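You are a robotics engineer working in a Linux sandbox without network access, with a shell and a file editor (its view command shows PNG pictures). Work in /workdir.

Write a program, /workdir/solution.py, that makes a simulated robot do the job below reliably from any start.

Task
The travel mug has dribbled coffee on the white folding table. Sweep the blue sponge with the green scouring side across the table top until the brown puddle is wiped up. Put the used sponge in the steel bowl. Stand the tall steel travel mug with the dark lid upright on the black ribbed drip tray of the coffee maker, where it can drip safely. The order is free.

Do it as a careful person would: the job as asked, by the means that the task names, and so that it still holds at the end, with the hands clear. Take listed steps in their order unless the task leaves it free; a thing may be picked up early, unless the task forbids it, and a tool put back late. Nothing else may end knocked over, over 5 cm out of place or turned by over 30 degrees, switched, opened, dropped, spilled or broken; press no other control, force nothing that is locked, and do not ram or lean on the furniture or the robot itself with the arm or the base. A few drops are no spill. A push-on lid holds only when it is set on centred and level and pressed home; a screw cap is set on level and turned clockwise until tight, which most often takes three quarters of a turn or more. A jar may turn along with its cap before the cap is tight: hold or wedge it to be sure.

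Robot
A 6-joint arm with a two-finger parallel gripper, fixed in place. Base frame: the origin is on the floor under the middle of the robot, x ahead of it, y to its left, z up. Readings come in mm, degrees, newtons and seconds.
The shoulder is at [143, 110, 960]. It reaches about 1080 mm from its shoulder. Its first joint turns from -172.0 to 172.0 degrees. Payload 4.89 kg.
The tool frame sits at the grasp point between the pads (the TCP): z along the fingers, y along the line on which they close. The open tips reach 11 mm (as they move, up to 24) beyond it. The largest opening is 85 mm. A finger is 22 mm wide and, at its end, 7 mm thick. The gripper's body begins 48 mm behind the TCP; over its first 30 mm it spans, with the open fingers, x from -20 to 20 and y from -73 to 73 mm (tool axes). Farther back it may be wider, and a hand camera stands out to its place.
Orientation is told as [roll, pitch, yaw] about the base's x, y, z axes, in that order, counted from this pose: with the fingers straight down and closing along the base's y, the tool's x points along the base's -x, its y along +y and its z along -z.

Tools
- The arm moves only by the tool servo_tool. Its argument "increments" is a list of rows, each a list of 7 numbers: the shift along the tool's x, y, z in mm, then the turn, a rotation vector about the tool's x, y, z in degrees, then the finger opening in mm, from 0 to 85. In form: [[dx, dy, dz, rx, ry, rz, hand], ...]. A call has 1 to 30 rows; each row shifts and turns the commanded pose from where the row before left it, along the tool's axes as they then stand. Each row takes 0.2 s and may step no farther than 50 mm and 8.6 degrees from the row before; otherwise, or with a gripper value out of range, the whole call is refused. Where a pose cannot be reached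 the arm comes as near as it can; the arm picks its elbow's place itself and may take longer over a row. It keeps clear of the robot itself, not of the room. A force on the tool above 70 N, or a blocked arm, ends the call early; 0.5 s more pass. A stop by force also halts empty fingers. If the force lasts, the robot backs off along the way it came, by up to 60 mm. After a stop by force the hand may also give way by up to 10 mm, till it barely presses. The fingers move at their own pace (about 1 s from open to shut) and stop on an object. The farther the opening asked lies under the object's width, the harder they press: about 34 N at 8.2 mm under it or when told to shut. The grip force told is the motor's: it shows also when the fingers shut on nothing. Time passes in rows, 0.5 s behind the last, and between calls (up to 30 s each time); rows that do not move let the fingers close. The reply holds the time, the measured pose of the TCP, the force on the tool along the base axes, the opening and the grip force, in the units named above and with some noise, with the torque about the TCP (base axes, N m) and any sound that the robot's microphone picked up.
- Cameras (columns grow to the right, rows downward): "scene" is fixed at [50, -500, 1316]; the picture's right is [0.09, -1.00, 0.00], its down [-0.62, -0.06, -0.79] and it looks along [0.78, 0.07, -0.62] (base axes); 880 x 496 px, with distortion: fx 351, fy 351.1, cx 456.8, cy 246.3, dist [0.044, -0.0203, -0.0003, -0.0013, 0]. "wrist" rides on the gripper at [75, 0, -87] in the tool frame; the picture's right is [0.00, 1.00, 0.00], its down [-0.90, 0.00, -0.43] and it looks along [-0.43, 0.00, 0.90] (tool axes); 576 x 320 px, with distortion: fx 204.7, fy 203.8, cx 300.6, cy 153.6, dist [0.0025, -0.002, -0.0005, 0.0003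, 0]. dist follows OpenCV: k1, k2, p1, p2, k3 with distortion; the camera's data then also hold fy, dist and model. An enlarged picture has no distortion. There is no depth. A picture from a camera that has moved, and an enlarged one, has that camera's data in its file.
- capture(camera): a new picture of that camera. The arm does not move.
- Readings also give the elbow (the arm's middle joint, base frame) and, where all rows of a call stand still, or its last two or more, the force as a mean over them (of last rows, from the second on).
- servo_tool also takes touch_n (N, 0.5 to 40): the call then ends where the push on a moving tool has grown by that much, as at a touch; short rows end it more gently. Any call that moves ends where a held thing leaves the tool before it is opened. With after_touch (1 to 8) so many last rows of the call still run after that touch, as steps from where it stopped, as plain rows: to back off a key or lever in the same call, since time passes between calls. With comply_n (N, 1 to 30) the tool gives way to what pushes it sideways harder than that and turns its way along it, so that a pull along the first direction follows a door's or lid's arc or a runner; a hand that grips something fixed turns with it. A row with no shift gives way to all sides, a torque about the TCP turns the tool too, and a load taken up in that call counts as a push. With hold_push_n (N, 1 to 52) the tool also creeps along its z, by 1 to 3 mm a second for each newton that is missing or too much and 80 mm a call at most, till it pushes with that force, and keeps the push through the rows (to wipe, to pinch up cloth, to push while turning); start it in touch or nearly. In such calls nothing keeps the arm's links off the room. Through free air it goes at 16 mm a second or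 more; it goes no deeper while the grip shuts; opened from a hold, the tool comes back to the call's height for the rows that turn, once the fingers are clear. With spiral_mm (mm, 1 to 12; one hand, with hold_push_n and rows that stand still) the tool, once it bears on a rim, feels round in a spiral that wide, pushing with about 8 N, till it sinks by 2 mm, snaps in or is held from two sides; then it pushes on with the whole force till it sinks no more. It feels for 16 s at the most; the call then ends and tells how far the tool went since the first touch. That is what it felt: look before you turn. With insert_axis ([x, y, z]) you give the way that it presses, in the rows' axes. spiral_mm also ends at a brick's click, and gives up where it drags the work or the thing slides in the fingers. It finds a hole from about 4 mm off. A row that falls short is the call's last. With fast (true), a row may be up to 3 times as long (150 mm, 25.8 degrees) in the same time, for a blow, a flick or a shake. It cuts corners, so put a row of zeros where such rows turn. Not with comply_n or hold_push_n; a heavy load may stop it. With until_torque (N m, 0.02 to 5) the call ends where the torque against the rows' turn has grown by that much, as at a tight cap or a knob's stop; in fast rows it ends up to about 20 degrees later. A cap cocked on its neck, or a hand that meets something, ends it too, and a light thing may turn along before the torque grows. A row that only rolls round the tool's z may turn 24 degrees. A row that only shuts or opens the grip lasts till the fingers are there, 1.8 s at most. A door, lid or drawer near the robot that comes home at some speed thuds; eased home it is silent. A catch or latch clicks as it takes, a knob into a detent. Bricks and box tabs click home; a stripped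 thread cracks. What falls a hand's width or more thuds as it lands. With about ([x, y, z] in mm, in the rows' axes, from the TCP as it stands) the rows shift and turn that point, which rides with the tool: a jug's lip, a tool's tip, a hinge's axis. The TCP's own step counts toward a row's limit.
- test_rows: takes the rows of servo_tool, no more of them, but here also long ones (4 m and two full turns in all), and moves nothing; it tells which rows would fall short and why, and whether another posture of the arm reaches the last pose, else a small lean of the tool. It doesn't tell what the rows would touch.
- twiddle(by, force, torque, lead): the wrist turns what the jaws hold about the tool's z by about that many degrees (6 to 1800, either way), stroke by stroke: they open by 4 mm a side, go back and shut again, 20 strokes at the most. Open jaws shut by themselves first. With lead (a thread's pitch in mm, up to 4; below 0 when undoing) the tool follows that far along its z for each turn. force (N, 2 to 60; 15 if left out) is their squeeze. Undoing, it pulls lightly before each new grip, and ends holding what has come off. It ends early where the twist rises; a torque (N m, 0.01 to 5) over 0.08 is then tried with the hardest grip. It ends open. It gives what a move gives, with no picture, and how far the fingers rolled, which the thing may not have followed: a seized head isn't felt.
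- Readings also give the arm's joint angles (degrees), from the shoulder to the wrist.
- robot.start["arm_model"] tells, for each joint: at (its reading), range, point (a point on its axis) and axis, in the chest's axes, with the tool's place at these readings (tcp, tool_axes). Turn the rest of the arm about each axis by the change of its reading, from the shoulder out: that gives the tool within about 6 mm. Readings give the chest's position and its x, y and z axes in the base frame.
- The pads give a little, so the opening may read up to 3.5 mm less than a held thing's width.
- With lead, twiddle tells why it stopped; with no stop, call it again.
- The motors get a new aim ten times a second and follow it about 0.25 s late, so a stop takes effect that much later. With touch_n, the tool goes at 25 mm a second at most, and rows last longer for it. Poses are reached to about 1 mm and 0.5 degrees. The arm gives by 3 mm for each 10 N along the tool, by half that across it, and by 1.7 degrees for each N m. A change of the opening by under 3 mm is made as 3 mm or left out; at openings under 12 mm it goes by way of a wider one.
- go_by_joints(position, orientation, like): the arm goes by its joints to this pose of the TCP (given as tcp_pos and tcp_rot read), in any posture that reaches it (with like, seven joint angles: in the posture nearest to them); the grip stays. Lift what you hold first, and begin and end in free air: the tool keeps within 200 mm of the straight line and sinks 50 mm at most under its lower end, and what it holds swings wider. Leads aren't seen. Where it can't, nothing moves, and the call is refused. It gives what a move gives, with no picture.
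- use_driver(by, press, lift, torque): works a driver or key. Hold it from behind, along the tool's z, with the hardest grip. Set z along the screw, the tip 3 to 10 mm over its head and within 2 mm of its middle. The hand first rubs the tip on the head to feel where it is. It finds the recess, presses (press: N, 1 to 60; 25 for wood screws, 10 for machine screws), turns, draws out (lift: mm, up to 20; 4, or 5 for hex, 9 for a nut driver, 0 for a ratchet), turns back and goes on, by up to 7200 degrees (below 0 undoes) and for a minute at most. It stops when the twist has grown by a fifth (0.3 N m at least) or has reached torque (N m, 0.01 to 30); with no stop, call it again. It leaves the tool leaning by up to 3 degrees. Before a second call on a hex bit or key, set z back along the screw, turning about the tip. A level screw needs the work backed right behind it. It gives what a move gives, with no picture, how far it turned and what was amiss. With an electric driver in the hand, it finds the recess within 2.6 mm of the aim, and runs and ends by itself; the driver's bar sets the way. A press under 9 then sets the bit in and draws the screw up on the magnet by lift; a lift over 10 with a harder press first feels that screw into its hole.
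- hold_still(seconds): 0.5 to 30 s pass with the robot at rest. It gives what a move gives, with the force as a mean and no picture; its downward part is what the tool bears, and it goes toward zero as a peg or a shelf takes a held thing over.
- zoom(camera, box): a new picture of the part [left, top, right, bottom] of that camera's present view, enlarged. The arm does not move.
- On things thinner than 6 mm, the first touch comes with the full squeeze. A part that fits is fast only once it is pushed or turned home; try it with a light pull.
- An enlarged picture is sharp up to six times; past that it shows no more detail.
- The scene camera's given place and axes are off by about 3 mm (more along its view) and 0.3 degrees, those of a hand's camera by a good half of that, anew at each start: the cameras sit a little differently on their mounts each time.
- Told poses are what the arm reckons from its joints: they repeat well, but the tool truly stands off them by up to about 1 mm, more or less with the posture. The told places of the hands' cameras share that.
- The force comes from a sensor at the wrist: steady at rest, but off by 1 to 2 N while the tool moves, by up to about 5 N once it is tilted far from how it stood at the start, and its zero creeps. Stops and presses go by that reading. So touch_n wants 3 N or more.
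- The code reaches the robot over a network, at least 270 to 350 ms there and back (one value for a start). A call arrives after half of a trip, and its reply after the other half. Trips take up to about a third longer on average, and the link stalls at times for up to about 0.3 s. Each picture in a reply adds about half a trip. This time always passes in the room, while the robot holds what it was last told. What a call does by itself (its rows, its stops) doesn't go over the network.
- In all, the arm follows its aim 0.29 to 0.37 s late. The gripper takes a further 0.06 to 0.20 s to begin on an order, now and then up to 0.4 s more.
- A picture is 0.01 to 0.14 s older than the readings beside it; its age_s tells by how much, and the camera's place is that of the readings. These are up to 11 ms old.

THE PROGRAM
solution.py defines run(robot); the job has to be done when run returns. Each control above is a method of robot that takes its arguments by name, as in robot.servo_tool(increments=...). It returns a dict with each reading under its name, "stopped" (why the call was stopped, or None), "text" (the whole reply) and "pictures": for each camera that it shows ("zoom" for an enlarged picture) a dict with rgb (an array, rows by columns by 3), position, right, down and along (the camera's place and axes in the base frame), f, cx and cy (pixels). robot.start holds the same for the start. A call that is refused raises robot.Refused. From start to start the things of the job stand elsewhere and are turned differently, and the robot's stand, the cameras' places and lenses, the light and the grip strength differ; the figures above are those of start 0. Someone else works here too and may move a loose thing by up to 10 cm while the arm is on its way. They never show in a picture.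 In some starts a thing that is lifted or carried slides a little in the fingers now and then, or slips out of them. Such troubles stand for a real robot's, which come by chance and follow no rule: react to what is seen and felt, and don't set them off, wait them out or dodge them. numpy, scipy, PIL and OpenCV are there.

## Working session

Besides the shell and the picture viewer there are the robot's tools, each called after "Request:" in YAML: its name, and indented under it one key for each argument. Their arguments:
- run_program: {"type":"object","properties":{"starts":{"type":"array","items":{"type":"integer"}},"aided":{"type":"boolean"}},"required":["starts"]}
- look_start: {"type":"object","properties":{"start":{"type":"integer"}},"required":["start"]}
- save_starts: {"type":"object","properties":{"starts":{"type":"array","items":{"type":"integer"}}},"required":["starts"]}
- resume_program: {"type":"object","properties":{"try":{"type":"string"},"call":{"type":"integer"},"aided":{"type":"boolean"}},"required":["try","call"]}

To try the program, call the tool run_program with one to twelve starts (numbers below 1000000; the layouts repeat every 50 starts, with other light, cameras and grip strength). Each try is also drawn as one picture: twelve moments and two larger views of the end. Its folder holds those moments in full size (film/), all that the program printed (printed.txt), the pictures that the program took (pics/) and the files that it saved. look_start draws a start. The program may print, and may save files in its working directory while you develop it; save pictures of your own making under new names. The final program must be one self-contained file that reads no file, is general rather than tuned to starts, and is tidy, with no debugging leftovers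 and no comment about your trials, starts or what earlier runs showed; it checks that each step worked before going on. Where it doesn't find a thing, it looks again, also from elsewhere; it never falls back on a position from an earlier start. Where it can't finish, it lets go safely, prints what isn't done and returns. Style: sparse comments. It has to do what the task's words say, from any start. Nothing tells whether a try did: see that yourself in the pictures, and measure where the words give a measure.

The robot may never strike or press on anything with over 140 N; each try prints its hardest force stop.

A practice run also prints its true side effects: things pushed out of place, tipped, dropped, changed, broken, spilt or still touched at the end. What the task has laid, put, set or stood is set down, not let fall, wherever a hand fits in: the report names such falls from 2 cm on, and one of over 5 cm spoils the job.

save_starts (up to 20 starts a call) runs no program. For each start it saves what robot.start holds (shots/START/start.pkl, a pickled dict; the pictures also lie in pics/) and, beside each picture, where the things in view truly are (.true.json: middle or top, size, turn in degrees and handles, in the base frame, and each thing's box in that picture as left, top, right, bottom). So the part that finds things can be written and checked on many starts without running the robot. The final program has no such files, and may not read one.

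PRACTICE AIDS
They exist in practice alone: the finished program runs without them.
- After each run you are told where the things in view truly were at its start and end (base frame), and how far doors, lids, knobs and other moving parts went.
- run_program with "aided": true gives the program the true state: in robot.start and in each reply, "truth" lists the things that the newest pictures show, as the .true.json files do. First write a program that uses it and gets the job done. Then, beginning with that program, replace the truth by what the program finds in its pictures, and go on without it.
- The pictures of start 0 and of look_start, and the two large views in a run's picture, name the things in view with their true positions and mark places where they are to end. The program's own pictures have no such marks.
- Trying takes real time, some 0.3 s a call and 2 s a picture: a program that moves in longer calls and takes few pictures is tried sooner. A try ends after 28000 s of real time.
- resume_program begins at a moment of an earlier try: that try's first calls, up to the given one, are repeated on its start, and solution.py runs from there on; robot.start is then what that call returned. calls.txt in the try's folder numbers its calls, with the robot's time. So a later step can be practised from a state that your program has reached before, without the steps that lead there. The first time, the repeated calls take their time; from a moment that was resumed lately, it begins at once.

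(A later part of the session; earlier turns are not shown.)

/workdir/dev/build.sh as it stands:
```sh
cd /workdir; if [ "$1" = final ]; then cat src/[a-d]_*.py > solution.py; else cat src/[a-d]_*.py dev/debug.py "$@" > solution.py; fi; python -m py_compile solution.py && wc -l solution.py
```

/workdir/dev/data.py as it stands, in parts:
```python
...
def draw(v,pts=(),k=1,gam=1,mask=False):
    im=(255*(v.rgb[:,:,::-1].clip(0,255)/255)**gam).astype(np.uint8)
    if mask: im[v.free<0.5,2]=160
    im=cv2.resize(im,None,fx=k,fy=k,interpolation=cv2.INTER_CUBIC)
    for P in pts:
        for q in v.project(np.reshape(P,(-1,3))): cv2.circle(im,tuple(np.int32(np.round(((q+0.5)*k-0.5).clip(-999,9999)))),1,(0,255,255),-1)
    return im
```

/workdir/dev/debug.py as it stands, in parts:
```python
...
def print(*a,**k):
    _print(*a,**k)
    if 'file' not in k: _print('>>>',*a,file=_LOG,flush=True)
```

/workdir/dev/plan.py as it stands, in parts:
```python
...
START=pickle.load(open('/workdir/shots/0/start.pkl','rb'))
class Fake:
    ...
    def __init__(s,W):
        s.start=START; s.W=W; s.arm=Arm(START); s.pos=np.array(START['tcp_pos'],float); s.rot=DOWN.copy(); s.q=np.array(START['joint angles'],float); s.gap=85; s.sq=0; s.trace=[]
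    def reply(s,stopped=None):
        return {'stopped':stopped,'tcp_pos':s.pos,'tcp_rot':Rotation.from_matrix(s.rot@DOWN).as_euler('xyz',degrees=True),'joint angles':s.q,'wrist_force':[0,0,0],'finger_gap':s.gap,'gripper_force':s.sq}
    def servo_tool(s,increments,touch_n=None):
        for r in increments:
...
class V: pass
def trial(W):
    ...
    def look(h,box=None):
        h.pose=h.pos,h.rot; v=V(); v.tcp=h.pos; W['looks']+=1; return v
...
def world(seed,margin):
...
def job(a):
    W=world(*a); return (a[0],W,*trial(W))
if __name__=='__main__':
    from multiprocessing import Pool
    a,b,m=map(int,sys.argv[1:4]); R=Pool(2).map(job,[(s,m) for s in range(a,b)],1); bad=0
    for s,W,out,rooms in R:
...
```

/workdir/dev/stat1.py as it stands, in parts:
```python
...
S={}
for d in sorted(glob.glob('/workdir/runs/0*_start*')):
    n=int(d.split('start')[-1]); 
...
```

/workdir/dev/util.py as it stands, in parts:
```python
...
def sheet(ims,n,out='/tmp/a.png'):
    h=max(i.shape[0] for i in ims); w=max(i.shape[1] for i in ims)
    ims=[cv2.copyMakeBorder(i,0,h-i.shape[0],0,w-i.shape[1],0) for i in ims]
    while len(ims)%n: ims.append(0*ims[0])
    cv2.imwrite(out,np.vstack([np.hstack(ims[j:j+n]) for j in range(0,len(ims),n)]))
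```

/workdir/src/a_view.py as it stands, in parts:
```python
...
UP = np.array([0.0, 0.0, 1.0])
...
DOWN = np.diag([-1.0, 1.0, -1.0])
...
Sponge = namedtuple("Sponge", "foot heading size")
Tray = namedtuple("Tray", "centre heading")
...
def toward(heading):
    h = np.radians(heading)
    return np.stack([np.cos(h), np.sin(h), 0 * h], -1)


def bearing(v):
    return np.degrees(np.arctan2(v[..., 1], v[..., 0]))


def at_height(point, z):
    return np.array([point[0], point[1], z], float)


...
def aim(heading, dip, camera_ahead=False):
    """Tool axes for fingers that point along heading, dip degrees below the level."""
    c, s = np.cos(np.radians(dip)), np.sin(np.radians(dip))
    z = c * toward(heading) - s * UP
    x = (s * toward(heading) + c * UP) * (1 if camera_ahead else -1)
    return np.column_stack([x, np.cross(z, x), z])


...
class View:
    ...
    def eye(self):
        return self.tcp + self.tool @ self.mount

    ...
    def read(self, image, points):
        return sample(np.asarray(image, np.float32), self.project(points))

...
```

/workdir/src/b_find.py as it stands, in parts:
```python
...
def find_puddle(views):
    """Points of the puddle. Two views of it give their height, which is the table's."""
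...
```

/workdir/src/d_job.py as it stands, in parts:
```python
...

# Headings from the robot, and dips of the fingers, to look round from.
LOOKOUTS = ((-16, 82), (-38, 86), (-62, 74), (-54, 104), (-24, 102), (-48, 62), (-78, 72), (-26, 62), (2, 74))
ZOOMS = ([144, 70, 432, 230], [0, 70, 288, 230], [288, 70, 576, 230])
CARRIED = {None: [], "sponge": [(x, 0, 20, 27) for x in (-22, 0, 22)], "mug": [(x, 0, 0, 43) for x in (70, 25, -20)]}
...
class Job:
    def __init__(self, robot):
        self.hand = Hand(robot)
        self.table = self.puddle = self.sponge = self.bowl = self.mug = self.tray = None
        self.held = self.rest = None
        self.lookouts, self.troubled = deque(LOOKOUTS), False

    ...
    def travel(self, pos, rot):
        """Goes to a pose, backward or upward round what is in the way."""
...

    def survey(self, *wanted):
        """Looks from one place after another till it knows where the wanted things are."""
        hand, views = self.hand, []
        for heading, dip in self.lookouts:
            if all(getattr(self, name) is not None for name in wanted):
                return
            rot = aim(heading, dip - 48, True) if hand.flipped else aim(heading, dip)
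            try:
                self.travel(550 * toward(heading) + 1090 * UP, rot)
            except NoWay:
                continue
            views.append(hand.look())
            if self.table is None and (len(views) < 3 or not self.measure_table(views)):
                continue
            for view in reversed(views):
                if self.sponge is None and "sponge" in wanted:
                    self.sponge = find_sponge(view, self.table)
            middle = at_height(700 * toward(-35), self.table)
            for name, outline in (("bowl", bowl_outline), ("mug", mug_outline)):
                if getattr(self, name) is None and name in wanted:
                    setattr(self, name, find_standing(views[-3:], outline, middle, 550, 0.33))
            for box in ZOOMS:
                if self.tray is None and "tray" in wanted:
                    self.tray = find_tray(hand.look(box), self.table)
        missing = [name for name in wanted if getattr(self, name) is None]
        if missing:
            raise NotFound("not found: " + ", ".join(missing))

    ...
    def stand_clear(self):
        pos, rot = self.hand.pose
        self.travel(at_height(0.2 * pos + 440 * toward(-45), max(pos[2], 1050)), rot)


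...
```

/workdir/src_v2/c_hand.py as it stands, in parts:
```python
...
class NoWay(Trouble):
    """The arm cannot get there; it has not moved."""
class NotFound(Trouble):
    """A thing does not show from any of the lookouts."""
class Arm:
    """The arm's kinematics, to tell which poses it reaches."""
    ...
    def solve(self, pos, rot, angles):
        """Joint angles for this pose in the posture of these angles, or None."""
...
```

View /tmp/a.png

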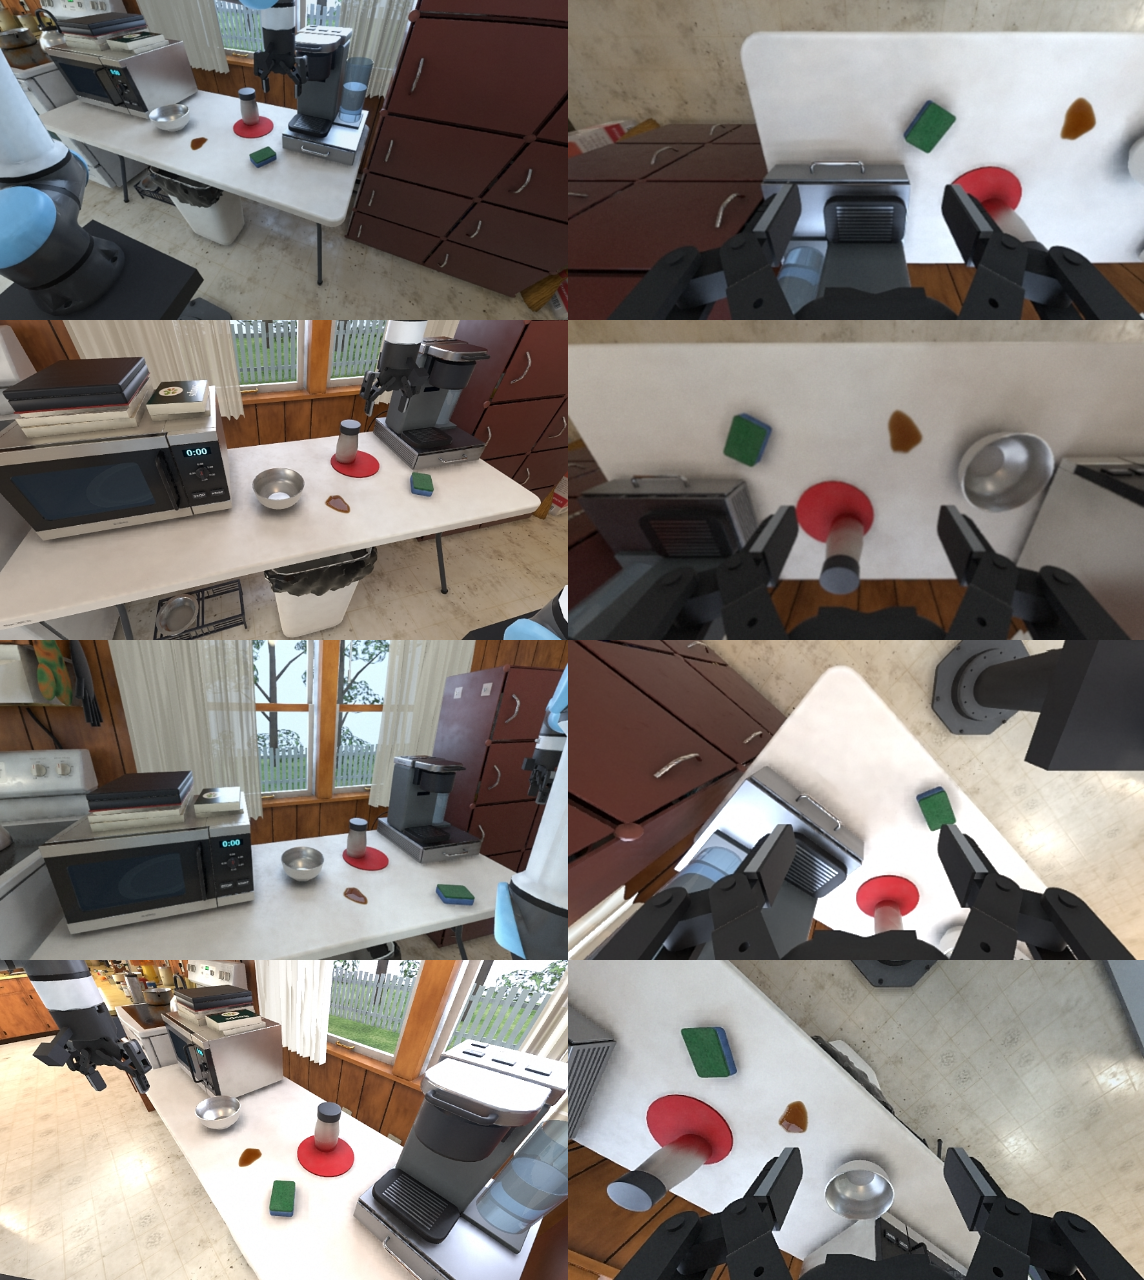

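```bash
cd /workdir; rm -rf src_v3; cp -r src src_v3; grep -n "toward(-\?[0-9]\|aim(-\?[0-9]\|bearing(" src/c_hand.py src/d_job.py src/b_find.py | cut -c1-170; cat > dev/swing.py <<'E'
from plan import *
arm=Arm(START)
def fk(q):
    turn,shift,pts=np.eye(3),np.zeros(3),[]
    for point,axis,angle in zip(arm.points,arm.axes,np.radians(q-arm.at)):
        pts.append(turn@point+shift); turn=turn@cv2.Rodrigues(axis*angle)[0]; shift=pts[-1]-turn@point
    return turn@arm.tcp+shift,turn@arm.tool,np.array(pts)
def sol(pos,rot,fl):
    return arm.solve(pos,rot,[bearing(pos)-12,0,0,105,*((20,-90) if fl else (100,90)),0])
if __name__=='__main__':
  for facing in (-90.,-45.,0.,45.):
    A=np.array([toward(facing),toward(facing+90),UP])
    for off,r0,r1,dip in ((5,530,620,10),(11,530,620,10),(11,550,620,25),(11,550,600,38)):
        h=facing+off; a=sol(r0*toward(h)+1090*UP,aim(h-5,90),False); b=sol(r1*toward(h)+1070*UP,aim(h-2,dip,True),True)
        if a is None or b is None: print(facing,off,dip,a,b); continue
        P=np.array([fk(a+t*(b-a))[0] for t in np.linspace(0,1,21)])@A.T
        print(facing,off,dip,a,b,P.min(0),P.max(0))
E
cd dev; python swing.py
```

```text
src/c_hand.py:139:        like = [bearing(pos) - 12, 0, 0, 105, *((20, -90) if flipped else (100, 90)), 0]
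src/d_job.py:58:        back = -toward(bearing(start + pos))
src/d_job.py:72:            poses = {False: (530 * toward(-40) + 1090 * UP, aim(-45, 90)),
src/d_job.py:73:                     True: (620 * toward(-40) + 1070 * UP, aim(-42, 10, True))}
src/d_job.py:96:            middle = at_height(700 * toward(-35), self.table)
src/d_job.py:252:            heading = bearing(self.bowl) + turn
src/d_job.py:368:        rot = self.narrowest_way(bearing(neck[1][:, 2]))
src/d_job.py:435:        self.travel(at_height(0.2 * pos + 440 * toward(-45), max(pos[2], 1050)), rot)
src/b_find.py:116:    front = bearing(to_eye)
src/b_find.py:162:    arc = LID_RADIUS * toward(bearing(view.eye - foot) + np.arange(-40, 41, 4))
-90.0 5 10 [-106.    3.    0.   95.   98.   90.  -16.] [-113.    3.    0.  113.   15.  -64.   -5.] [ 482.   46. 1070.] [ 630.  266. 1178.]
-90.0 11 10 [-100.    2.    0.   96.   98.   90.  -16.] [-108.    2.    0.  114.   15.  -64.   -5.] [ 457.  101. 1070.] [ 615.  318. 1177.]
-90.0 11 25 [-100.    5.    0.   93.   98.   90.  -16.] [-106.    6.    0.  102.   -9.  -67.  -11.] [ 464.  105. 1070.] [ 628.  324. 1201.]
-90.0 11 38 [-100.    5.    0.   93.   98.   90.  -16.] [-106.    8.    0.   94.  -28.  -71.  -16.] [ 461.  105. 1070.] [ 627.  326. 1217.]
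-45.0 5 10 [-61.  -3.   0. 101.  98.  90. -16.] [-69.  -3.   0. 119.  15. -64.  -5.] [ 481.   46. 1070.] [ 630.  266. 1177.]
-45.0 11 10 [-54.  -4.   0. 101.  98.  90. -15.] [-62.  -4.   0. 120.  15. -64.  -5.] [ 454.  101. 1070.] [ 615.  319. 1178.]
-45.0 11 25 [-53.  -1.   0.  98.  98.  90. -14.] [-61.  -0.   0. 109.  -9. -68. -11.] [ 461.  105. 1070.] [ 627.  325. 1202.]
-45.0 11 38 [-53.  -1.   0.  98.  98.  90. -14.] [-60.   2.   0. 101. -27. -71. -15.] [ 458.  105. 1070.] [ 626.  327. 1218.]
0.0 5 10 [-11.  -5.   0. 103.  98.  90. -11.] [-17.  -5.   0. 122.  16. -70.  -4.] [ 469.   46. 1070.] [ 630.  272. 1185.]
0.0 11 10 [ -4.  -5.   0. 103.  98.  90. -10.] [-10.  -5.   0. 121.  16. -71.  -3.] [ 440.  101. 1070.] [ 615.  324. 1186.]
0.0 11 25 [ -3.  -2.   0. 100.  98.  90.  -9.] [ -9.  -2.   0. 110.  -8. -74.  -8.] [ 448.  105. 1070.] [ 626.  329. 1208.]
0.0 11 38 [ -3.  -2.   0. 100.  98.  90.  -9.] [ -9.   1.   0. 102. -26. -76. -11.] [ 444.  105. 1070.] [ 623.  331. 1222.]
45.0 5 10 [ 40.  -2.   0. 100.  98.  90.  -5.] [ 36.  -2.   0. 118.  16. -78.  -2.] [ 454.   46. 1070.] [ 629.  280. 1195.]
45.0 11 10 [46. -1.  0. 99. 98. 90. -5.] [ 43.  -1.   0. 117.  16. -79.  -2.] [ 425.  101. 1070.] [ 614.  330. 1196.]
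45.0 11 25 [47.  2.  0. 96. 98. 90. -4.] [ 44.   2.   0. 106.  -7. -81.  -4.] [ 434.  105. 1070.] [ 624.  334. 1215.]
45.0 11 38 [47.  2.  0. 96. 98. 90. -4.] [ 44.   5.   0.  98. -26. -82.  -6.] [ 429.  105. 1070.] [ 618.  335. 1226.]
```

```bash
cd /workdir; python - <<'E'
def sub(p,pairs):
    s=open(p).read()
    for a,b in pairs:
        assert s.count(a)==1,(a,s.count(a)); s=s.replace(a,b)
    open(p,'w').write(s)
sub('src/d_job.py',[
("""# Headings from the robot, and dips of the fingers, to look round from.
LOOKOUTS = ((-16, 82), (-38, 86), (-62, 74), (-54, 104), (-24, 102), (-48, 62), (-78, 72), (-26, 62), (2, 74))
""","""# Places to look from: a turn about the robot's base, and the dip of the fingers.
FAN = [(turn, 86) for turn in (0, 24, -24, 48, -48, 72, -72)]
LOOKOUTS = ((10, 82), (-12, 86), (-36, 74), (-28, 104), (2, 102), (-22, 62), (28, 74), (-52, 72), (0, 62))
"""),
("        self.held = self.rest = None\n","        self.heading = bearing(self.hand.pos)\n        self.held = self.rest = None\n"),
("""            poses = {False: (530 * toward(-40) + 1090 * UP, aim(-45, 90)),
                     True: (620 * toward(-40) + 1070 * UP, aim(-42, 10, True))}
""","""            heading = self.heading - 12
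            poses = {False: (530 * toward(heading) + 1090 * UP, aim(heading - 5, 90)),
                     True: (620 * toward(heading) + 1070 * UP, aim(heading - 2, 10, True))}
"""),
('''    def survey(self, *wanted):
        """Looks from one place after another till it knows where the wanted things are."""
        hand, views = self.hand, []
        for heading, dip in self.lookouts:
            if all(getattr(self, name) is not None for name in wanted):
                return
            rot = aim(heading, dip - 48, True) if hand.flipped else aim(heading, dip)
            try:
                self.travel(550 * toward(heading) + 1090 * UP, rot)
            except NoWay:
                continue
            views.append(hand.look())
''','''    def visit(self, turn, dip):
        """Goes to a lookout and tells whether there was a way."""
        heading = self.heading + turn
        rot = aim(heading, dip - 48, True) if self.hand.flipped else aim(heading, dip)
        try:
            self.travel(550 * toward(heading) + 1090 * UP, rot)
        except NoWay:
            return False
        return True

    def face_puddle(self):
        """Looks to either side till the puddle shows, round which the other things stand."""
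        views = []
        for lookout in FAN:
            if self.visit(*lookout):
                views.append(self.hand.look())
                self.hand.balance = None
                puddle = find_puddle(views)
                if puddle is not None:
                    self.heading = bearing(puddle.mean(0))
                    return
        raise NotFound("not found: puddle")

    def survey(self, *wanted):
        """Looks from one place after another till it knows where the wanted things are."""
        hand, views = self.hand, []
        if self.table is None:
            self.face_puddle()
        for lookout in self.lookouts:
            if all(getattr(self, name) is not None for name in wanted):
                return
            if not self.visit(*lookout):
                continue
            views.append(hand.look())
'''),
("middle = at_height(700 * toward(-35), self.table)","middle = at_height(700 * toward(self.heading - 9), self.table)"),
("""        pos, rot = self.hand.pose
        self.travel(at_height(0.2 * pos + 440 * toward(-45), max(pos[2], 1050)), rot)
""","""        if not any(self.visit(turn, 62) for turn in (-12, 0, -24, 12)):
            raise NoWay("no clear way back")
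"""),
])
sub('dev/plan.py',[
("""    W=world(*a); return (a[0],W,*trial(W))""","""    W=turned(world(*a[:2]),a[2],a[0]); return (a[0],W,*trial(W))
def turned(W,facing,seed):
    t=facing+45; R=Rotation.from_euler('z',t,degrees=True).as_matrix(); rng=np.random.default_rng(seed)
    return dict(sponge=Sponge(R@W['sponge'].foot,W['sponge'].heading+t,W['sponge'].size),bowl=R@W['bowl'],mug=R@W['mug'],tray=Tray(R@W['tray'].centre,W['tray'].heading+t),puddle=W['puddle']@R.T,
        start=rng.uniform(440,650)*toward(facing+rng.uniform(-37,48))+rng.uniform(1054,1150)*UP)"""),
("a,b,m=map(int,sys.argv[1:4]); R=Pool(2).map(job,[(s,m) for s in range(a,b)],1)","a,b,m,f=map(int,sys.argv[1:5]); R=Pool(2).map(job,[(s,m,f) for s in range(a,b)],1)"),
("s.sq=0; s.trace=[]\n","""s.sq=0; s.trace=[]
        if 'start' in W:
            s.pos=W['start']; b=bearing(s.pos); s.q=s.arm.solve(s.pos,DOWN,[b-20,0,0,95,95,90,b-20]); s.start={**START,**s.reply()}
"""),
])
E
cd dev; for f in -45 0 45 -90; do echo facing $f; timeout 140 python plan.py 0 80 0 $f 2>&1 | tail -8 | cut -c1-250; done
```

```text
facing -45
0 of 80
facing 0
0 of 80
facing 45
4 sp [497. 407.] 264 bowl [ 299. 1028.] mug [559. 728.] tray [760. 463.] {'Trouble: no way to reach the bowl': 8, 'Not done: the sponge is not in the bowl': 1} {}
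53 sp [557. 477.] 203 bowl [461. 967.] mug [629. 658.] tray [830. 393.] {'Trouble: no way to reach the bowl': 8, 'Not done: the sponge is not in the bowl': 1} {}
2 of 80
facing -90
4 sp [ -63. -639.] 129 bowl [ 516. -938.] mug [ 120. -910.] tray [-210. -865.] {'Trouble: no way to reach the bowl': 8, 'Not done: the sponge is not in the bowl': 1} {}
53 sp [ -56. -731.] 68 bowl [  358. -1009.] mug [  20. -910.] tray [-310. -865.] {'Trouble: no way to reach the bowl': 8, 'Not done: the sponge is not in the bowl': 1} {}
55 sp [ -32. -669.] 49 bowl [  350. -1003.] mug [ 120. -910.] tray [-210. -865.] {'Trouble: no way to reach the bowl': 8, 'Not done: the sponge is not in the bowl': 1} {}
3 of 80
```

```bash
cd /workdir; sh dev/build.sh
```

```text
1060 solution.py
```

Request:
run_program:
  starts: [38,138,88,29,5]
  aided: true

```text
start 38: the program ran to its end; ended at 236 s after 127 calls; force stops 0; side effects: none; picture: runs/031_start38/film.png
truly, at the start (base frame, mm): sponge middle [627.0, -126.0, 736.0]; steel bowl middle [681.0, 392.0, 760.0], turned -128.0 degrees; travel mug middle [860.0, 70.0, 806.0], turned 180.0 degrees; coffee maker drip tray top [815.0, -260.0, 820.0], turned -90.0 degrees; coffee maker lid middle [812.0, -260.0, 1128.0], turned to -0.0 degrees (shut 0.0, open 80.0); medium cup key middle [915.0, -259.0, 1146.0], slid to -0.0 (shut 0.0, open 2.0); small cup key middle [915.0, -212.0, 1146.0], slid to -0.0 (shut 0.0, open 2.0); large cup key middle [915.0, -306.0, 1146.0], slid to -0.0 (shut 0.0, open 2.0); pod coffee maker middle [877.0, -314.0, 971.0], turned -90.0 degrees; coffee pod middle [770.0, -284.0, 750.0], turned -143.0 degrees; coffee pod middle [770.0, -213.0, 750.0], turned 180.0 degrees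; coffee pod middle [770.0, -355.0, 750.0], turned -106.0 degrees; coffee pod middle [770.0, -426.0, 750.0], turned -69.0 degrees; coffee maker power key middle [970.0, -204.0, 1146.0], slid to -0.0 (shut 0.0, open 2.0); coffee maker water tank middle [938.0, -403.0, 932.0], turned -90.0 degrees; pod drawer middle [855.0, -320.0, 735.0], slid to 0.0 (shut 0.0, open 240.0)
truly, at the end (base frame, mm): sponge middle [688.0, 392.0, 755.0]; steel bowl middle [682.0, 392.0, 760.0], turned -128.0 degrees; travel mug middle [816.0, -260.0, 900.0], turned -179.0 degrees; coffee maker drip tray top [815.0, -260.0, 820.0], turned -90.0 degrees; coffee maker lid middle [812.0, -260.0, 1128.0], turned to -0.0 degrees (shut 0.0, open 80.0); travel mug lid middle [816.0, -260.0, 968.0], turned -179.0 degrees
truly, parts that move: coffee maker lid turns from 0 (shut) to 80 (open) degrees: -0 at the start, -0 to -0 on the way, -0 at the end; medium cup key slides from 0 (shut) to 2 (open) mm: -0 at the start, -0 to -0 on the way, -0 at the end; small cup key slides from 0 (shut) to 2 (open) mm: -0 at the start, -0 to -0 on the way, -0 at the end; large cup key slides from 0 (shut) to 2 (open) mm: -0 at the start, -0 to -0 on the way, -0 at the end; coffee maker power key slides from 0 (shut) to 2 (open) mm: -0 at the start, -0 to -0 on the way, -0 at the end; pod drawer slides from 0 (shut) to 240 (open) mm: 0 at the start, 0 to 0 on the way, 0 at the end; microwave time dial turns from 0 (shut) to 270 (open) degrees: 0 at the start, 0 to 0 on the way, 0 at the end; microwave start key slides from 0 (shut) to 2 (open) mm: -0 at the start, -0 to -0 on the way, -0 at the end
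Done.

start 138: the program ran to its end; ended at 1066 s after 689 calls; force stops 0; side effects: none; picture: runs/031_start138/film.png
truly, at the start (base frame, mm): sponge middle [627.0, -126.0, 736.0]; steel bowl middle [681.0, 392.0, 760.0], turned -128.0 degrees; travel mug middle [860.0, 70.0, 806.0], turned 180.0 degrees; coffee maker drip tray top [815.0, -260.0, 820.0], turned -90.0 degrees; coffee maker lid middle [812.0, -260.0, 1128.0], turned to -0.0 degrees (shut 0.0, open 80.0); coffee pod middle [770.0, -355.0, 750.0], turned -106.0 degrees; large cup key middle [915.0, -306.0, 1146.0], slid to -0.0 (shut 0.0, open 2.0); coffee pod middle [770.0, -426.0, 750.0], turned -69.0 degrees; coffee pod middle [770.0, -284.0, 750.0], turned -143.0 degrees; medium cup key middle [915.0, -259.0, 1146.0], slid to -0.0 (shut 0.0, open 2.0); pod coffee maker middle [877.0, -314.0, 971.0], turned -90.0 degrees; small cup key middle [915.0, -212.0, 1146.0], slid to -0.0 (shut 0.0, open 2.0); coffee pod middle [770.0, -213.0, 750.0], turned 180.0 degrees; coffee maker water tank middle [938.0, -403.0, 932.0], turned -90.0 degrees
truly, at the end (base frame, mm): sponge middle [685.0, 391.0, 756.0]; steel bowl middle [681.0, 392.0, 760.0], turned -128.0 degrees; travel mug middle [762.0, -73.0, 803.0], turned 178.0 degrees; coffee maker drip tray top [815.0, -260.0, 820.0], turned -90.0 degrees; travel mug lid middle [759.0, -79.0, 871.0], turned 178.0 degrees; coffee maker lid middle [812.0, -260.0, 1128.0], turned to -0.0 degrees (shut 0.0, open 80.0)
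truly, parts that move: coffee maker lid turns from 0 (shut) to 80 (open) degrees: -0 at the start, -0 to -0 on the way, -0 at the end; large cup key slides from 0 (shut) to 2 (open) mm: -0 at the start, -0 to -0 on the way, -0 at the end; medium cup key slides from 0 (shut) to 2 (open) mm: -0 at the start, -0 to -0 on the way, -0 at the end; small cup key slides from 0 (shut) to 2 (open) mm: -0 at the start, -0 to -0 on the way, -0 at the end; coffee maker power key slides from 0 (shut) to 2 (open) mm: -0 at the start, -0 to -0 on the way, -0 at the end; microwave time dial turns from 0 (shut) to 270 (open) degrees: 0 at the start, 0 to 0 on the way, 0 at the end; pod drawer slides from 0 (shut) to 240 (open) mm: 0 at the start, 0 to 0 on the way, 0 at the end; microwave start key slides from 0 (shut) to 2 (open) mm: -0 at the start, -0 to -0 on the way, -0 at the end
Trouble: the mug has slid in the fingers
Trouble: the mug met something on the way in
Trouble: the mug does not keep its place
Trouble: the mug does not keep its place
Trouble: the mug does not keep its place
Trouble: the mug does not keep its place
Trouble: the mug does not keep its place
Trouble: the mug does not keep its place
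Not done: the mug is not on the drip tray

start 88: the program ran to its end; ended at 236 s after 127 calls; force stops 0; side effects: none; picture: runs/031_start88/film.png
truly, at the start (base frame, mm): sponge middle [627.0, -126.0, 736.0]; steel bowl middle [681.0, 392.0, 760.0], turned -128.0 degrees; travel mug middle [860.0, 70.0, 806.0], turned 180.0 degrees; coffee maker drip tray top [815.0, -260.0, 820.0], turned -90.0 degrees; travel mug lid middle [860.0, 70.0, 874.0], turned 180.0 degrees; silicone trivet middle [830.0, 40.0, 723.0], turned 180.0 degrees
truly, at the end (base frame, mm): sponge middle [685.0, 392.0, 756.0]; steel bowl middle [681.0, 392.0, 760.0], turned -128.0 degrees; travel mug middle [812.0, -257.0, 900.0], turned -179.0 degrees; coffee maker drip tray top [815.0, -260.0, 820.0], turned -90.0 degrees; coffee maker lid middle [812.0, -260.0, 1128.0], turned to -0.0 degrees (shut 0.0, open 80.0); travel mug lid middle [812.0, -257.0, 968.0], turned -179.0 degrees
truly, parts that move: microwave time dial turns from 0 (shut) to 270 (open) degrees: 0 at the start, 0 to 0 on the way, 0 at the end; microwave start key slides from 0 (shut) to 2 (open) mm: -0 at the start, -0 to -0 on the way, -0 at the end; coffee maker lid turns from 0 (shut) to 80 (open) degrees: -0 at the start, -0 to -0 on the way, -0 at the end; small cup key slides from 0 (shut) to 2 (open) mm: -0 at the start, -0 to -0 on the way, -0 at the end; medium cup key slides from 0 (shut) to 2 (open) mm: -0 at the start, -0 to -0 on the way, -0 at the end; large cup key slides from 0 (shut) to 2 (open) mm: -0 at the start, -0 to -0 on the way, -0 at the end; pod drawer slides from 0 (shut) to 240 (open) mm: 0 at the start, 0 to 0 on the way, 0 at the end; microwave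 stop key slides from 0 (shut) to 2 (open) mm: -0 at the start, -0 to -0 on the way, -0 at the end
Done.

start 29: the program ran to its end; ended at 248 s after 132 calls; force stops 0; side effects: none; picture: runs/031_start29/film.png
truly, at the start (base frame, mm): sponge middle [463.0, -480.0, 736.0]; steel bowl middle [915.0, -400.0, 760.0], turned 126.0 degrees; travel mug middle [728.0, -559.0, 806.0], turned 135.0 degrees; coffee maker drip tray top [463.0, -760.0, 820.0], turned -135.0 degrees
truly, at the end (base frame, mm): sponge middle [920.0, -405.0, 754.0]; steel bowl middle [915.0, -400.0, 760.0], turned 126.0 degrees; travel mug middle [465.0, -763.0, 900.0], turned 135.0 degrees; coffee maker drip tray top [463.0, -760.0, 820.0], turned -135.0 degrees; coffee maker lid middle [462.0, -758.0, 1128.0], turned to -0.0 degrees (shut 0.0, open 80.0)
truly, parts that move: coffee maker lid turns from 0 (shut) to 80 (open) degrees: -0 at the start, -0 to -0 on the way, -0 at the end; small cup key slides from 0 (shut) to 2 (open) mm: -0 at the start, -0 to -0 on the way, -0 at the end; medium cup key slides from 0 (shut) to 2 (open) mm: -0 at the start, -0 to -0 on the way, -0 at the end; pod drawer slides from 0 (shut) to 240 (open) mm: 0 at the start, 0 to 0 on the way, 0 at the end; microwave start key slides from 0 (shut) to 2 (open) mm: -0 at the start, -0 to -0 on the way, -0 at the end; microwave time dial turns from 0 (shut) to 270 (open) degrees: 0 at the start, 0 to 0 on the way, 0 at the end; microwave stop key slides from 0 (shut) to 2 (open) mm: -0 at the start, -0 to -0 on the way, -0 at the end; large cup key slides from 0 (shut) to 2 (open) mm: -0 at the start, -0 to -0 on the way, -0 at the end
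Done.

start 5: the program ran to its end; ended at 252 s after 177 calls; force stops 0; side effects: none; picture: runs/031_start5/film.png
truly, at the start (base frame, mm): sponge middle [349.0, -474.0, 736.0]; steel bowl middle [931.0, -289.0, 760.0], turned -157.0 degrees; travel mug middle [693.0, -523.0, 806.0], turned 135.0 degrees; coffee maker drip tray top [428.0, -724.0, 820.0], turned -135.0 degrees; coffee maker lid middle [426.0, -723.0, 1128.0], turned to -0.0 degrees (shut 0.0, open 80.0); large cup key middle [466.0, -828.0, 1146.0], slid to -0.0 (shut 0.0, open 2.0); medium cup key middle [499.0, -795.0, 1146.0], slid to -0.0 (shut 0.0, open 2.0); small cup key middle [532.0, -762.0, 1146.0], slid to -0.0 (shut 0.0, open 2.0); pod coffee maker middle [433.0, -807.0, 971.0], turned -135.0 degrees
truly, at the end (base frame, mm): sponge middle [934.0, -292.0, 754.0]; steel bowl middle [931.0, -289.0, 760.0], turned -157.0 degrees; travel mug middle [428.0, -723.0, 900.0], turned 135.0 degrees; coffee maker drip tray top [428.0, -724.0, 820.0], turned -135.0 degrees; coffee maker lid middle [426.0, -723.0, 1128.0], turned to -0.0 degrees (shut 0.0, open 80.0); travel mug lid middle [428.0, -723.0, 968.0], turned 135.0 degrees
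truly, parts that move: coffee maker lid turns from 0 (shut) to 80 (open) degrees: -0 at the start, -0 to -0 on the way, -0 at the end; large cup key slides from 0 (shut) to 2 (open) mm: -0 at the start, -0 to -0 on the way, -0 at the end; medium cup key slides from 0 (shut) to 2 (open) mm: -0 at the start, -0 to -0 on the way, -0 at the end; small cup key slides from 0 (shut) to 2 (open) mm: -0 at the start, -0 to -0 on the way, -0 at the end; coffee maker power key slides from 0 (shut) to 2 (open) mm: -0 at the start, -0 to -0 on the way, -0 at the end; pod drawer slides from 0 (shut) to 240 (open) mm: 0 at the start, 0 to 0 on the way, 0 at the end; microwave time dial turns from 0 (shut) to 270 (open) degrees: 0 at the start, 0 to 0 on the way, 0 at the end; microwave start key slides from 0 (shut) to 2 (open) mm: -0 at the start, -0 to -0 on the way, -0 at the end
Done.
```

```bash
cd /workdir; awk '/take_mug\/set_grip/{f=1} f' runs/031_start138/log.txt | sed 's/ err \[[^]]*\]//; s/ q \[[^]]*\]//; s/  */ /g; s/array//g' | grep -v "mug lid\|roomiest\|narrowest_way\| look " | cut -c1-125 | head -75; echo; awk '{print $NF}' runs/031_start5/calls.txt | sort | uniq -c; grep -n "test_rows" runs/031_start5/calls.txt | awk -F: '{printf "%s ",$1}'
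```

```text
 move take_mug/set_grip 0 [859.4 69.7 778.7] err F [-2.3 3.5 0.9] gap 81.5 17.8 t 207.4 
 ## travel mug [862. 70. 806.] rel [ 2.7 -0.2 2.6] 0
 move take_mug/shift_by 1 [859.2 69.8 803.5] F [-2.8 2.4 1. ] gap 82.2 18.5 t 210.3 
 find_mug_level 729.0 [] 0.0 s
>>> Trouble: the mug has slid in the fingers
 move persist/recover 0 [859.2 69.8 803.5] err F [-2.7 2.3 1. ] gap 82.2 18.8 t 213.6 
 move put_down/shift_by 1 [859.3 69.8 803.5] F [-2.4 2.5 1.2] gap 81.5 18.6 t 214.9 TOUCH 
 move let_go/set_grip 0 [859.3 69.8 803.5] err F [-2.8 2.3 1. ] gap 85.2 0.0 t 216.6 
 move let_go/shift_by 1 [847.5 70. 838.1] F [-2.4 4.8 0.6] gap 85.2 0.0 t 219.0 
 move put_down/let_go 1 [748.1 69.3 847.1] F [-1.9 3.5 0.5] gap 85.2 0.2 t 221.9 
 move sight_tray/travel 1 [ 659. -187.6 950.4] F [-1.2 3.3 0.9] gap 85.2 0.0 t 225.0 
 find_tray [([ 817.7, -257.5, 821.2]), -0.47] [0.75, 0.75, 0.66] 0.5 s
 move take_mug/travel 1 [709.9 71.3 949.8] F [-1.6 2.7 1.6] gap 85.2 0.0 t 230.4 
 find_standing mug_outline [862.9 70.4 727.2] [0.51, 0.1, 0.12, 0.11] 0.3 s
 move take_mug/travel 1 [783.4 71.3 845.6] F [-2.4 3.5 0.4] gap 85.2 0.1 t 234.9 
 find_standing mug_outline [861.5 69.9 727. ] [0.54, 0.23, 0.16, 0.16] 0.3 s
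 move stand_mug/take_mug 2 [861.7 69.7 845.6] F [-3.2 3.9 0.5] gap 85.2 0.0 t 241.7 
 find_standing mug_outline [862.3 69.9 726.6] [0.47, 0.16, 0.14, 0.15] 0.6 s
 move stand_mug/take_mug 2 [862.3 69.9 779.1] F [-2.5 3.2 1.4] gap 85.2 0.1 t 266.3 
 move take_mug/set_grip 0 [862.2 69.8 779.2] err F [-2.8 2.9 1.2] gap 81.5 18.1 t 268.5 
 ## travel mug [861. 70. 827.] rel [23.7 -0.2 -3.4] 7
 move take_mug/shift_by 1 [862.3 69.8 803.1] F [-2.3 3.6 -2.4] gap 81.5 18.4 t 270.6 
 find_mug_level 739.5 [] 0.0 s
 ## travel mug [729. -67. 824.] rel [20.3 0.1 -2.1] 5
 move stand_mug/travel 1 [729.3 -66.9 803.6] F [-1.9 3.4 -1.7] gap 81.5 19.2 t 276.1 
 find_mug_level 739.6 [] 0.0 s
 ## travel mug [727. -67. 917.] rel [17.7 0.4 -3.3] 9
 move persist/stand_mug 1 [728.8 -66.7 899.1] F [-2.1 3.3 -2.6] gap 81.5 20.1 t 280.2 
 find_mug_level 824.9 [] 0.0 s
 ## travel mug [727. -67. 928.] rel [17.8 0.2 -3.6] 9
 move persist/stand_mug 1 [729. -66.8 910. ] F [-3. 3.2 -2.5] gap 81.5 19.5 t 283.5 
 ## travel mug [ 787. -202. 928.] rel [18.1 -0.2 -3.3] 9
 ## travel mug [ 806. -253. 924.] rel [14.4 0.1 -4.5] 24
 move persist/stand_mug 1 [ 809.2 -252.9 909.3] F [-3.1 3.3 -0.5] gap 81.5 20.0 t 294.0 TOUCH 
 ## travel mug [726. -68. 924.] rel [14.1 0.1 -4.5] 24
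 move persist/stand_mug 1 [729.3 -67.9 909.6] F [-2.8 3. -2.4] gap 81.5 19.5 t 299.4 
>>> Trouble: the mug met something on the way in
 move persist/recover 0 [729.3 -68. 909.5] err F [-2.6 2.8 -2.4] gap 81.5 19.3 t 300.7 
 move put_down/travel 1 [729.3 -68. 909.5] F [-2.8 3. -2.5] gap 81.5 19.0 t 302.4 
 ## travel mug [727. -68. 834.] rel [14.2 0.2 -4.7] 24
 ## travel mug [728. -68. 809.] rel [14.3 0.3 -4.6] 24
 move put_down/shift_by 1 [731.3 -67.7 794.4] F [-1.6 3.3 0.6] gap 81.5 19.8 t 312.3 TOUCH 
 ## travel mug [757. -71. 804.] rel [11.8 3.2 24.8] 6
 move let_go/set_grip 0 [731.3 -67.6 794.4] err F [-2. 3.3 1.2] gap 85.2 0.0 t 314.0 
 ## travel mug [762. -73. 803.] rel [-22.4 5.2 44.8] 5
 move let_go/shift_by 1 [719.3 -67.7 829.2] F [-3.2 3.3 0.5] gap 85.2 0.1 t 316.4 
 move put_down/let_go 1 [619.2 -66.8 838.1] F [-1.5 3.2 1.1] gap 85.2 0.1 t 319.3 
 move sight_tray/travel 1 [ 657.9 -186.2 951.4] F [-2. 3.7 0.5] gap 85.2 0.0 t 321.8 
 find_tray [([ 818.1, -258.4, 821.1]), -0.28] [0.75, 0.75, 0.66] 1.1 s
 move take_mug/travel 1 [583.2 -40.8 949.7] F [-1.6 3.2 1.1] gap 85.2 0.0 t 327.4 
 find_standing mug_outline [759.6 -78.4 723.4] [0.38, 0.14, 0.14, 0.1] 0.5 s
 move take_mug/travel 1 [630.3 -2.4 952.5] F [-0.7 2.9 0.8] gap 85.2 0.0 t 331.9 
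 find_standing mug_outline None [0.26, 0.12, 0.13, 0.1] 0.4 s
 find_standing mug_outline [761.8 -79.2 721.8] [0.26] 0.1 s
 move take_mug/travel 1 [691.8 -38.3 840.3] F [-1.1 4.3 1.8] gap 85.2 0.1 t 336.8 
 find_standing mug_outline None [0.14, 0.15, 0.14, 0.19] 0.5 s
 find_standing mug_outline None [0.15] 0.1 s
 move visit/travel 1 [ 523.1 -169.3 1091.2] F [-1.9 2.9 0.8] gap 85.2 0.1 t 342.5 
 find_standing mug_outline [762.2 -77.6 722.3] [0.43, 0.2, 0.14, 0.16] 1.0 s
 move take_mug/travel 1 [631.6 -1.7 950.1] F [-0.9 3.1 2. ] gap 85.2 0.0 t 348.4 
 find_standing mug_outline None [0.28, 0.13, 0.09, 0.09] 0.4 s
 find_standing mug_outline [762.2 -79.7 721. ] [0.28] 0.1 s
 move take_mug/travel 1 [693.6 -40. 840.1] F [-0.6 5. 1.3] gap 85.2 0.1 t 353.1 
 find_standing mug_outline None [0.16, 0.17, 0.16, 0.18] 0.4 s
 find_standing mug_outline None [0.16] 0.1 s
 move visit/travel 1 [ 522.5 -169. 1090.8] F [-1.4 3.8 1.1] gap 85.2 0.0 t 359.0 
 find_standing mug_outline [761.8 -77.9 722.9] [0.44, 0.19, 0.13, 0.16] 0.9 s
 move take_mug/travel 1 [631.9 -2.1 951.8] F [-1. 3.7 1.3] gap 85.2 0.0 t 364.9 
 find_standing mug_outline None [0.27, 0.12, 0.11, 0.11] 0.5 s
 find_standing mug_outline [761. -78.9 722.1] [0.27] 0.1 s
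 move take_mug/travel 1 [691.9 -37.9 841.6] F [-1.4 4.3 1.8] gap 85.2 0.0 t 369.8 
 find_standing mug_outline None [0.15, 0.15, 0.18, 0.13] 0.6 s
 find_standing mug_outline None [0.16] 0.1 s
 move visit/travel 1 [ 521.9 -169.1 1088.5] F [-1.6 3.4 0.9] gap 85.2 0.1 t 375.8 
 find_standing mug_outline [761.9 -77.9 722.6] [0.44, 0.17, 0.14, 0.15] 0.9 s

     20 capture
      1 go_by_joints
     25 hold_still
     58 servo_tool
     68 test_rows
      5 zoom
1 5 9 10 11 12 13 14 15 16 17 18 19 20 21 22 23 24 25 26 27 28 29 30 31 32 33 34 35 36 37 38 39 40 41 42 43 44 45 46 47 48 49 50 51 52 53 54 55 59 63 67 73 77 82 88 94 100 106 112 116 127 130 134 138 159 172 176 
```

View /workdir/runs/031_start138/film.png

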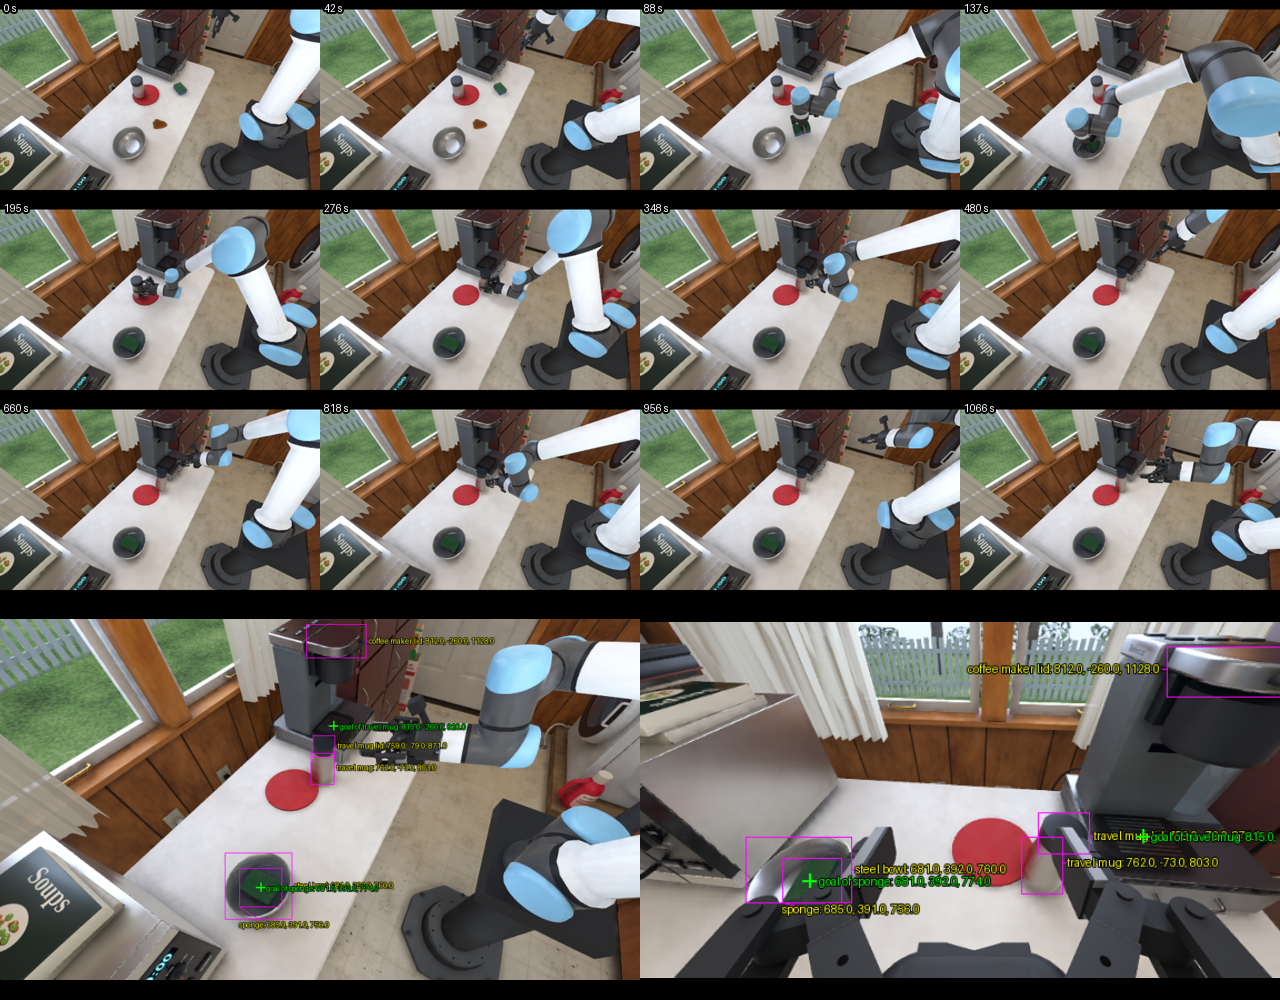

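```bash
cd /workdir; grep -n " 29[0-9]\.\| 30[0-3]\." runs/031_start138/calls.txt | tr '\n' ';'; cat > dev/hang.py <<'E'
from data import *
def collect(pat='*mug_hang'):
    out=[]
    for d in sorted(glob.glob('/workdir/runs/0*_start*')):
        if not glob.glob(d+'/v_'+pat+'.pkl'): continue
        for tag,v in views(d,pat).items():
            if 'travel mug' in v.T and 'travel mug lid' in v.T:
                c,l=(np.array(v.T[k]['centre'],float) for k in('travel mug','travel mug lid')); v.c,v.l=c,l; v.tilt=v.T['travel mug'].get('tilt',0); v.name=d.split('/')[-1]+'/'+tag; out.append(v)
    return out
if __name__=='__main__':
    V=collect(); print(len(V),np.bincount([int(v.tilt) for v in V]))
    V.sort(key=lambda v:-v.tilt); ims=[]
    for v in V[:7]+V[-2:]:
        im=draw(v); cv2.putText(im,f"{v.name} {v.tilt} {np.round(v.tool.T@(v.c-v.tcp))}",(4,14),0,0.45,(0,255,255)); ims.append(cv2.resize(im,None,fx=.8,fy=.8))
    sheet(ims,3)
E
python dev/hang.py; sed -n 1,14p runs/031_start5/log.txt | cut -c1-150
```

```text
160:160 290.5 s servo_tool;161:161 294.0 s servo_tool;162:162 299.4 s servo_tool;163:163 300.7 s servo_tool;164:164 301.1 s test_rows;165:165 302.4 s servo_tool;230 [162  34   7   6   4   5   1   2   0   1   0   1   0   1   0   0   0   0   0   0   1   0   0   0   0   0   0   0   0   0   0   0   0   0   0   0   0   0   0   0   0   0   0   0   0   0   0   0   0
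   0   0   0   0   0   0   0   0   0   0   0   0   0   0   0   0   0   0   0   0   0   0   0   0   0   0   0   0   0   0   0   0   0   0   0   0   0   0   0   0   0   0   5]
      ## sponge [ 349. -474.  736.] rel [-179.3   73.7  395.4] 
      ## steel bowl [ 931. -289.  760.] rel [-761.3  258.7  371.4] 0
      ## travel mug [ 693. -523.  806.] rel [-523.3   24.7  325.4] 0
  move visit/travel 1 [ 162.7 -525.2 1090.2] err [-0.1  0.2  0.2] q [-94   2   0  97 102  89 -21] F [0.2 0.7 0. ] gap 85.2 0.0 t 3.4  
  look 0 face_puddle [0.2, 0.55, 0.11] 85.2
    find_puddle  None [] 0.0 s
      ## travel mug lid [ 693. -523.  874.] rel [-282.5  178.1  237.4] 0
  move visit/travel 1 [ 362.2 -413.8 1089.8] err [-0.2 -0.1 -0.2] q [-70  -1   0 100 103  88 -21] F [-0.3  0.7  0.2] gap 85.2 0.1 t 8.0  
  look 1 face_puddle [-0.47, 0.64, -0.18] 85.2
    find_puddle  None [] 0.0 s
  move visit/travel 1 [ 498.6 -229.7 1088.7] err [-0.7  0.9 -1.3] q [-44  -4   0 103 103  89 -19] F [-0.2  0.5  0.2] gap 85.2 0.0 t 28.3  
  look 2 face_puddle [-0.4, 0.4, 0.21] 85.2
    find_puddle  ('pts', 1576, array([ 612.8, -258.8,  719.6])) [] 0.0 s
  move visit/travel 1 [ 536.5 -122.3 1090.2] err [0.4 0.4 0.2] q [-32  -6   0 106 107  88 -19] F [-0.3  0.9  0.2] gap 85.2 0.1 t 32.3  
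```

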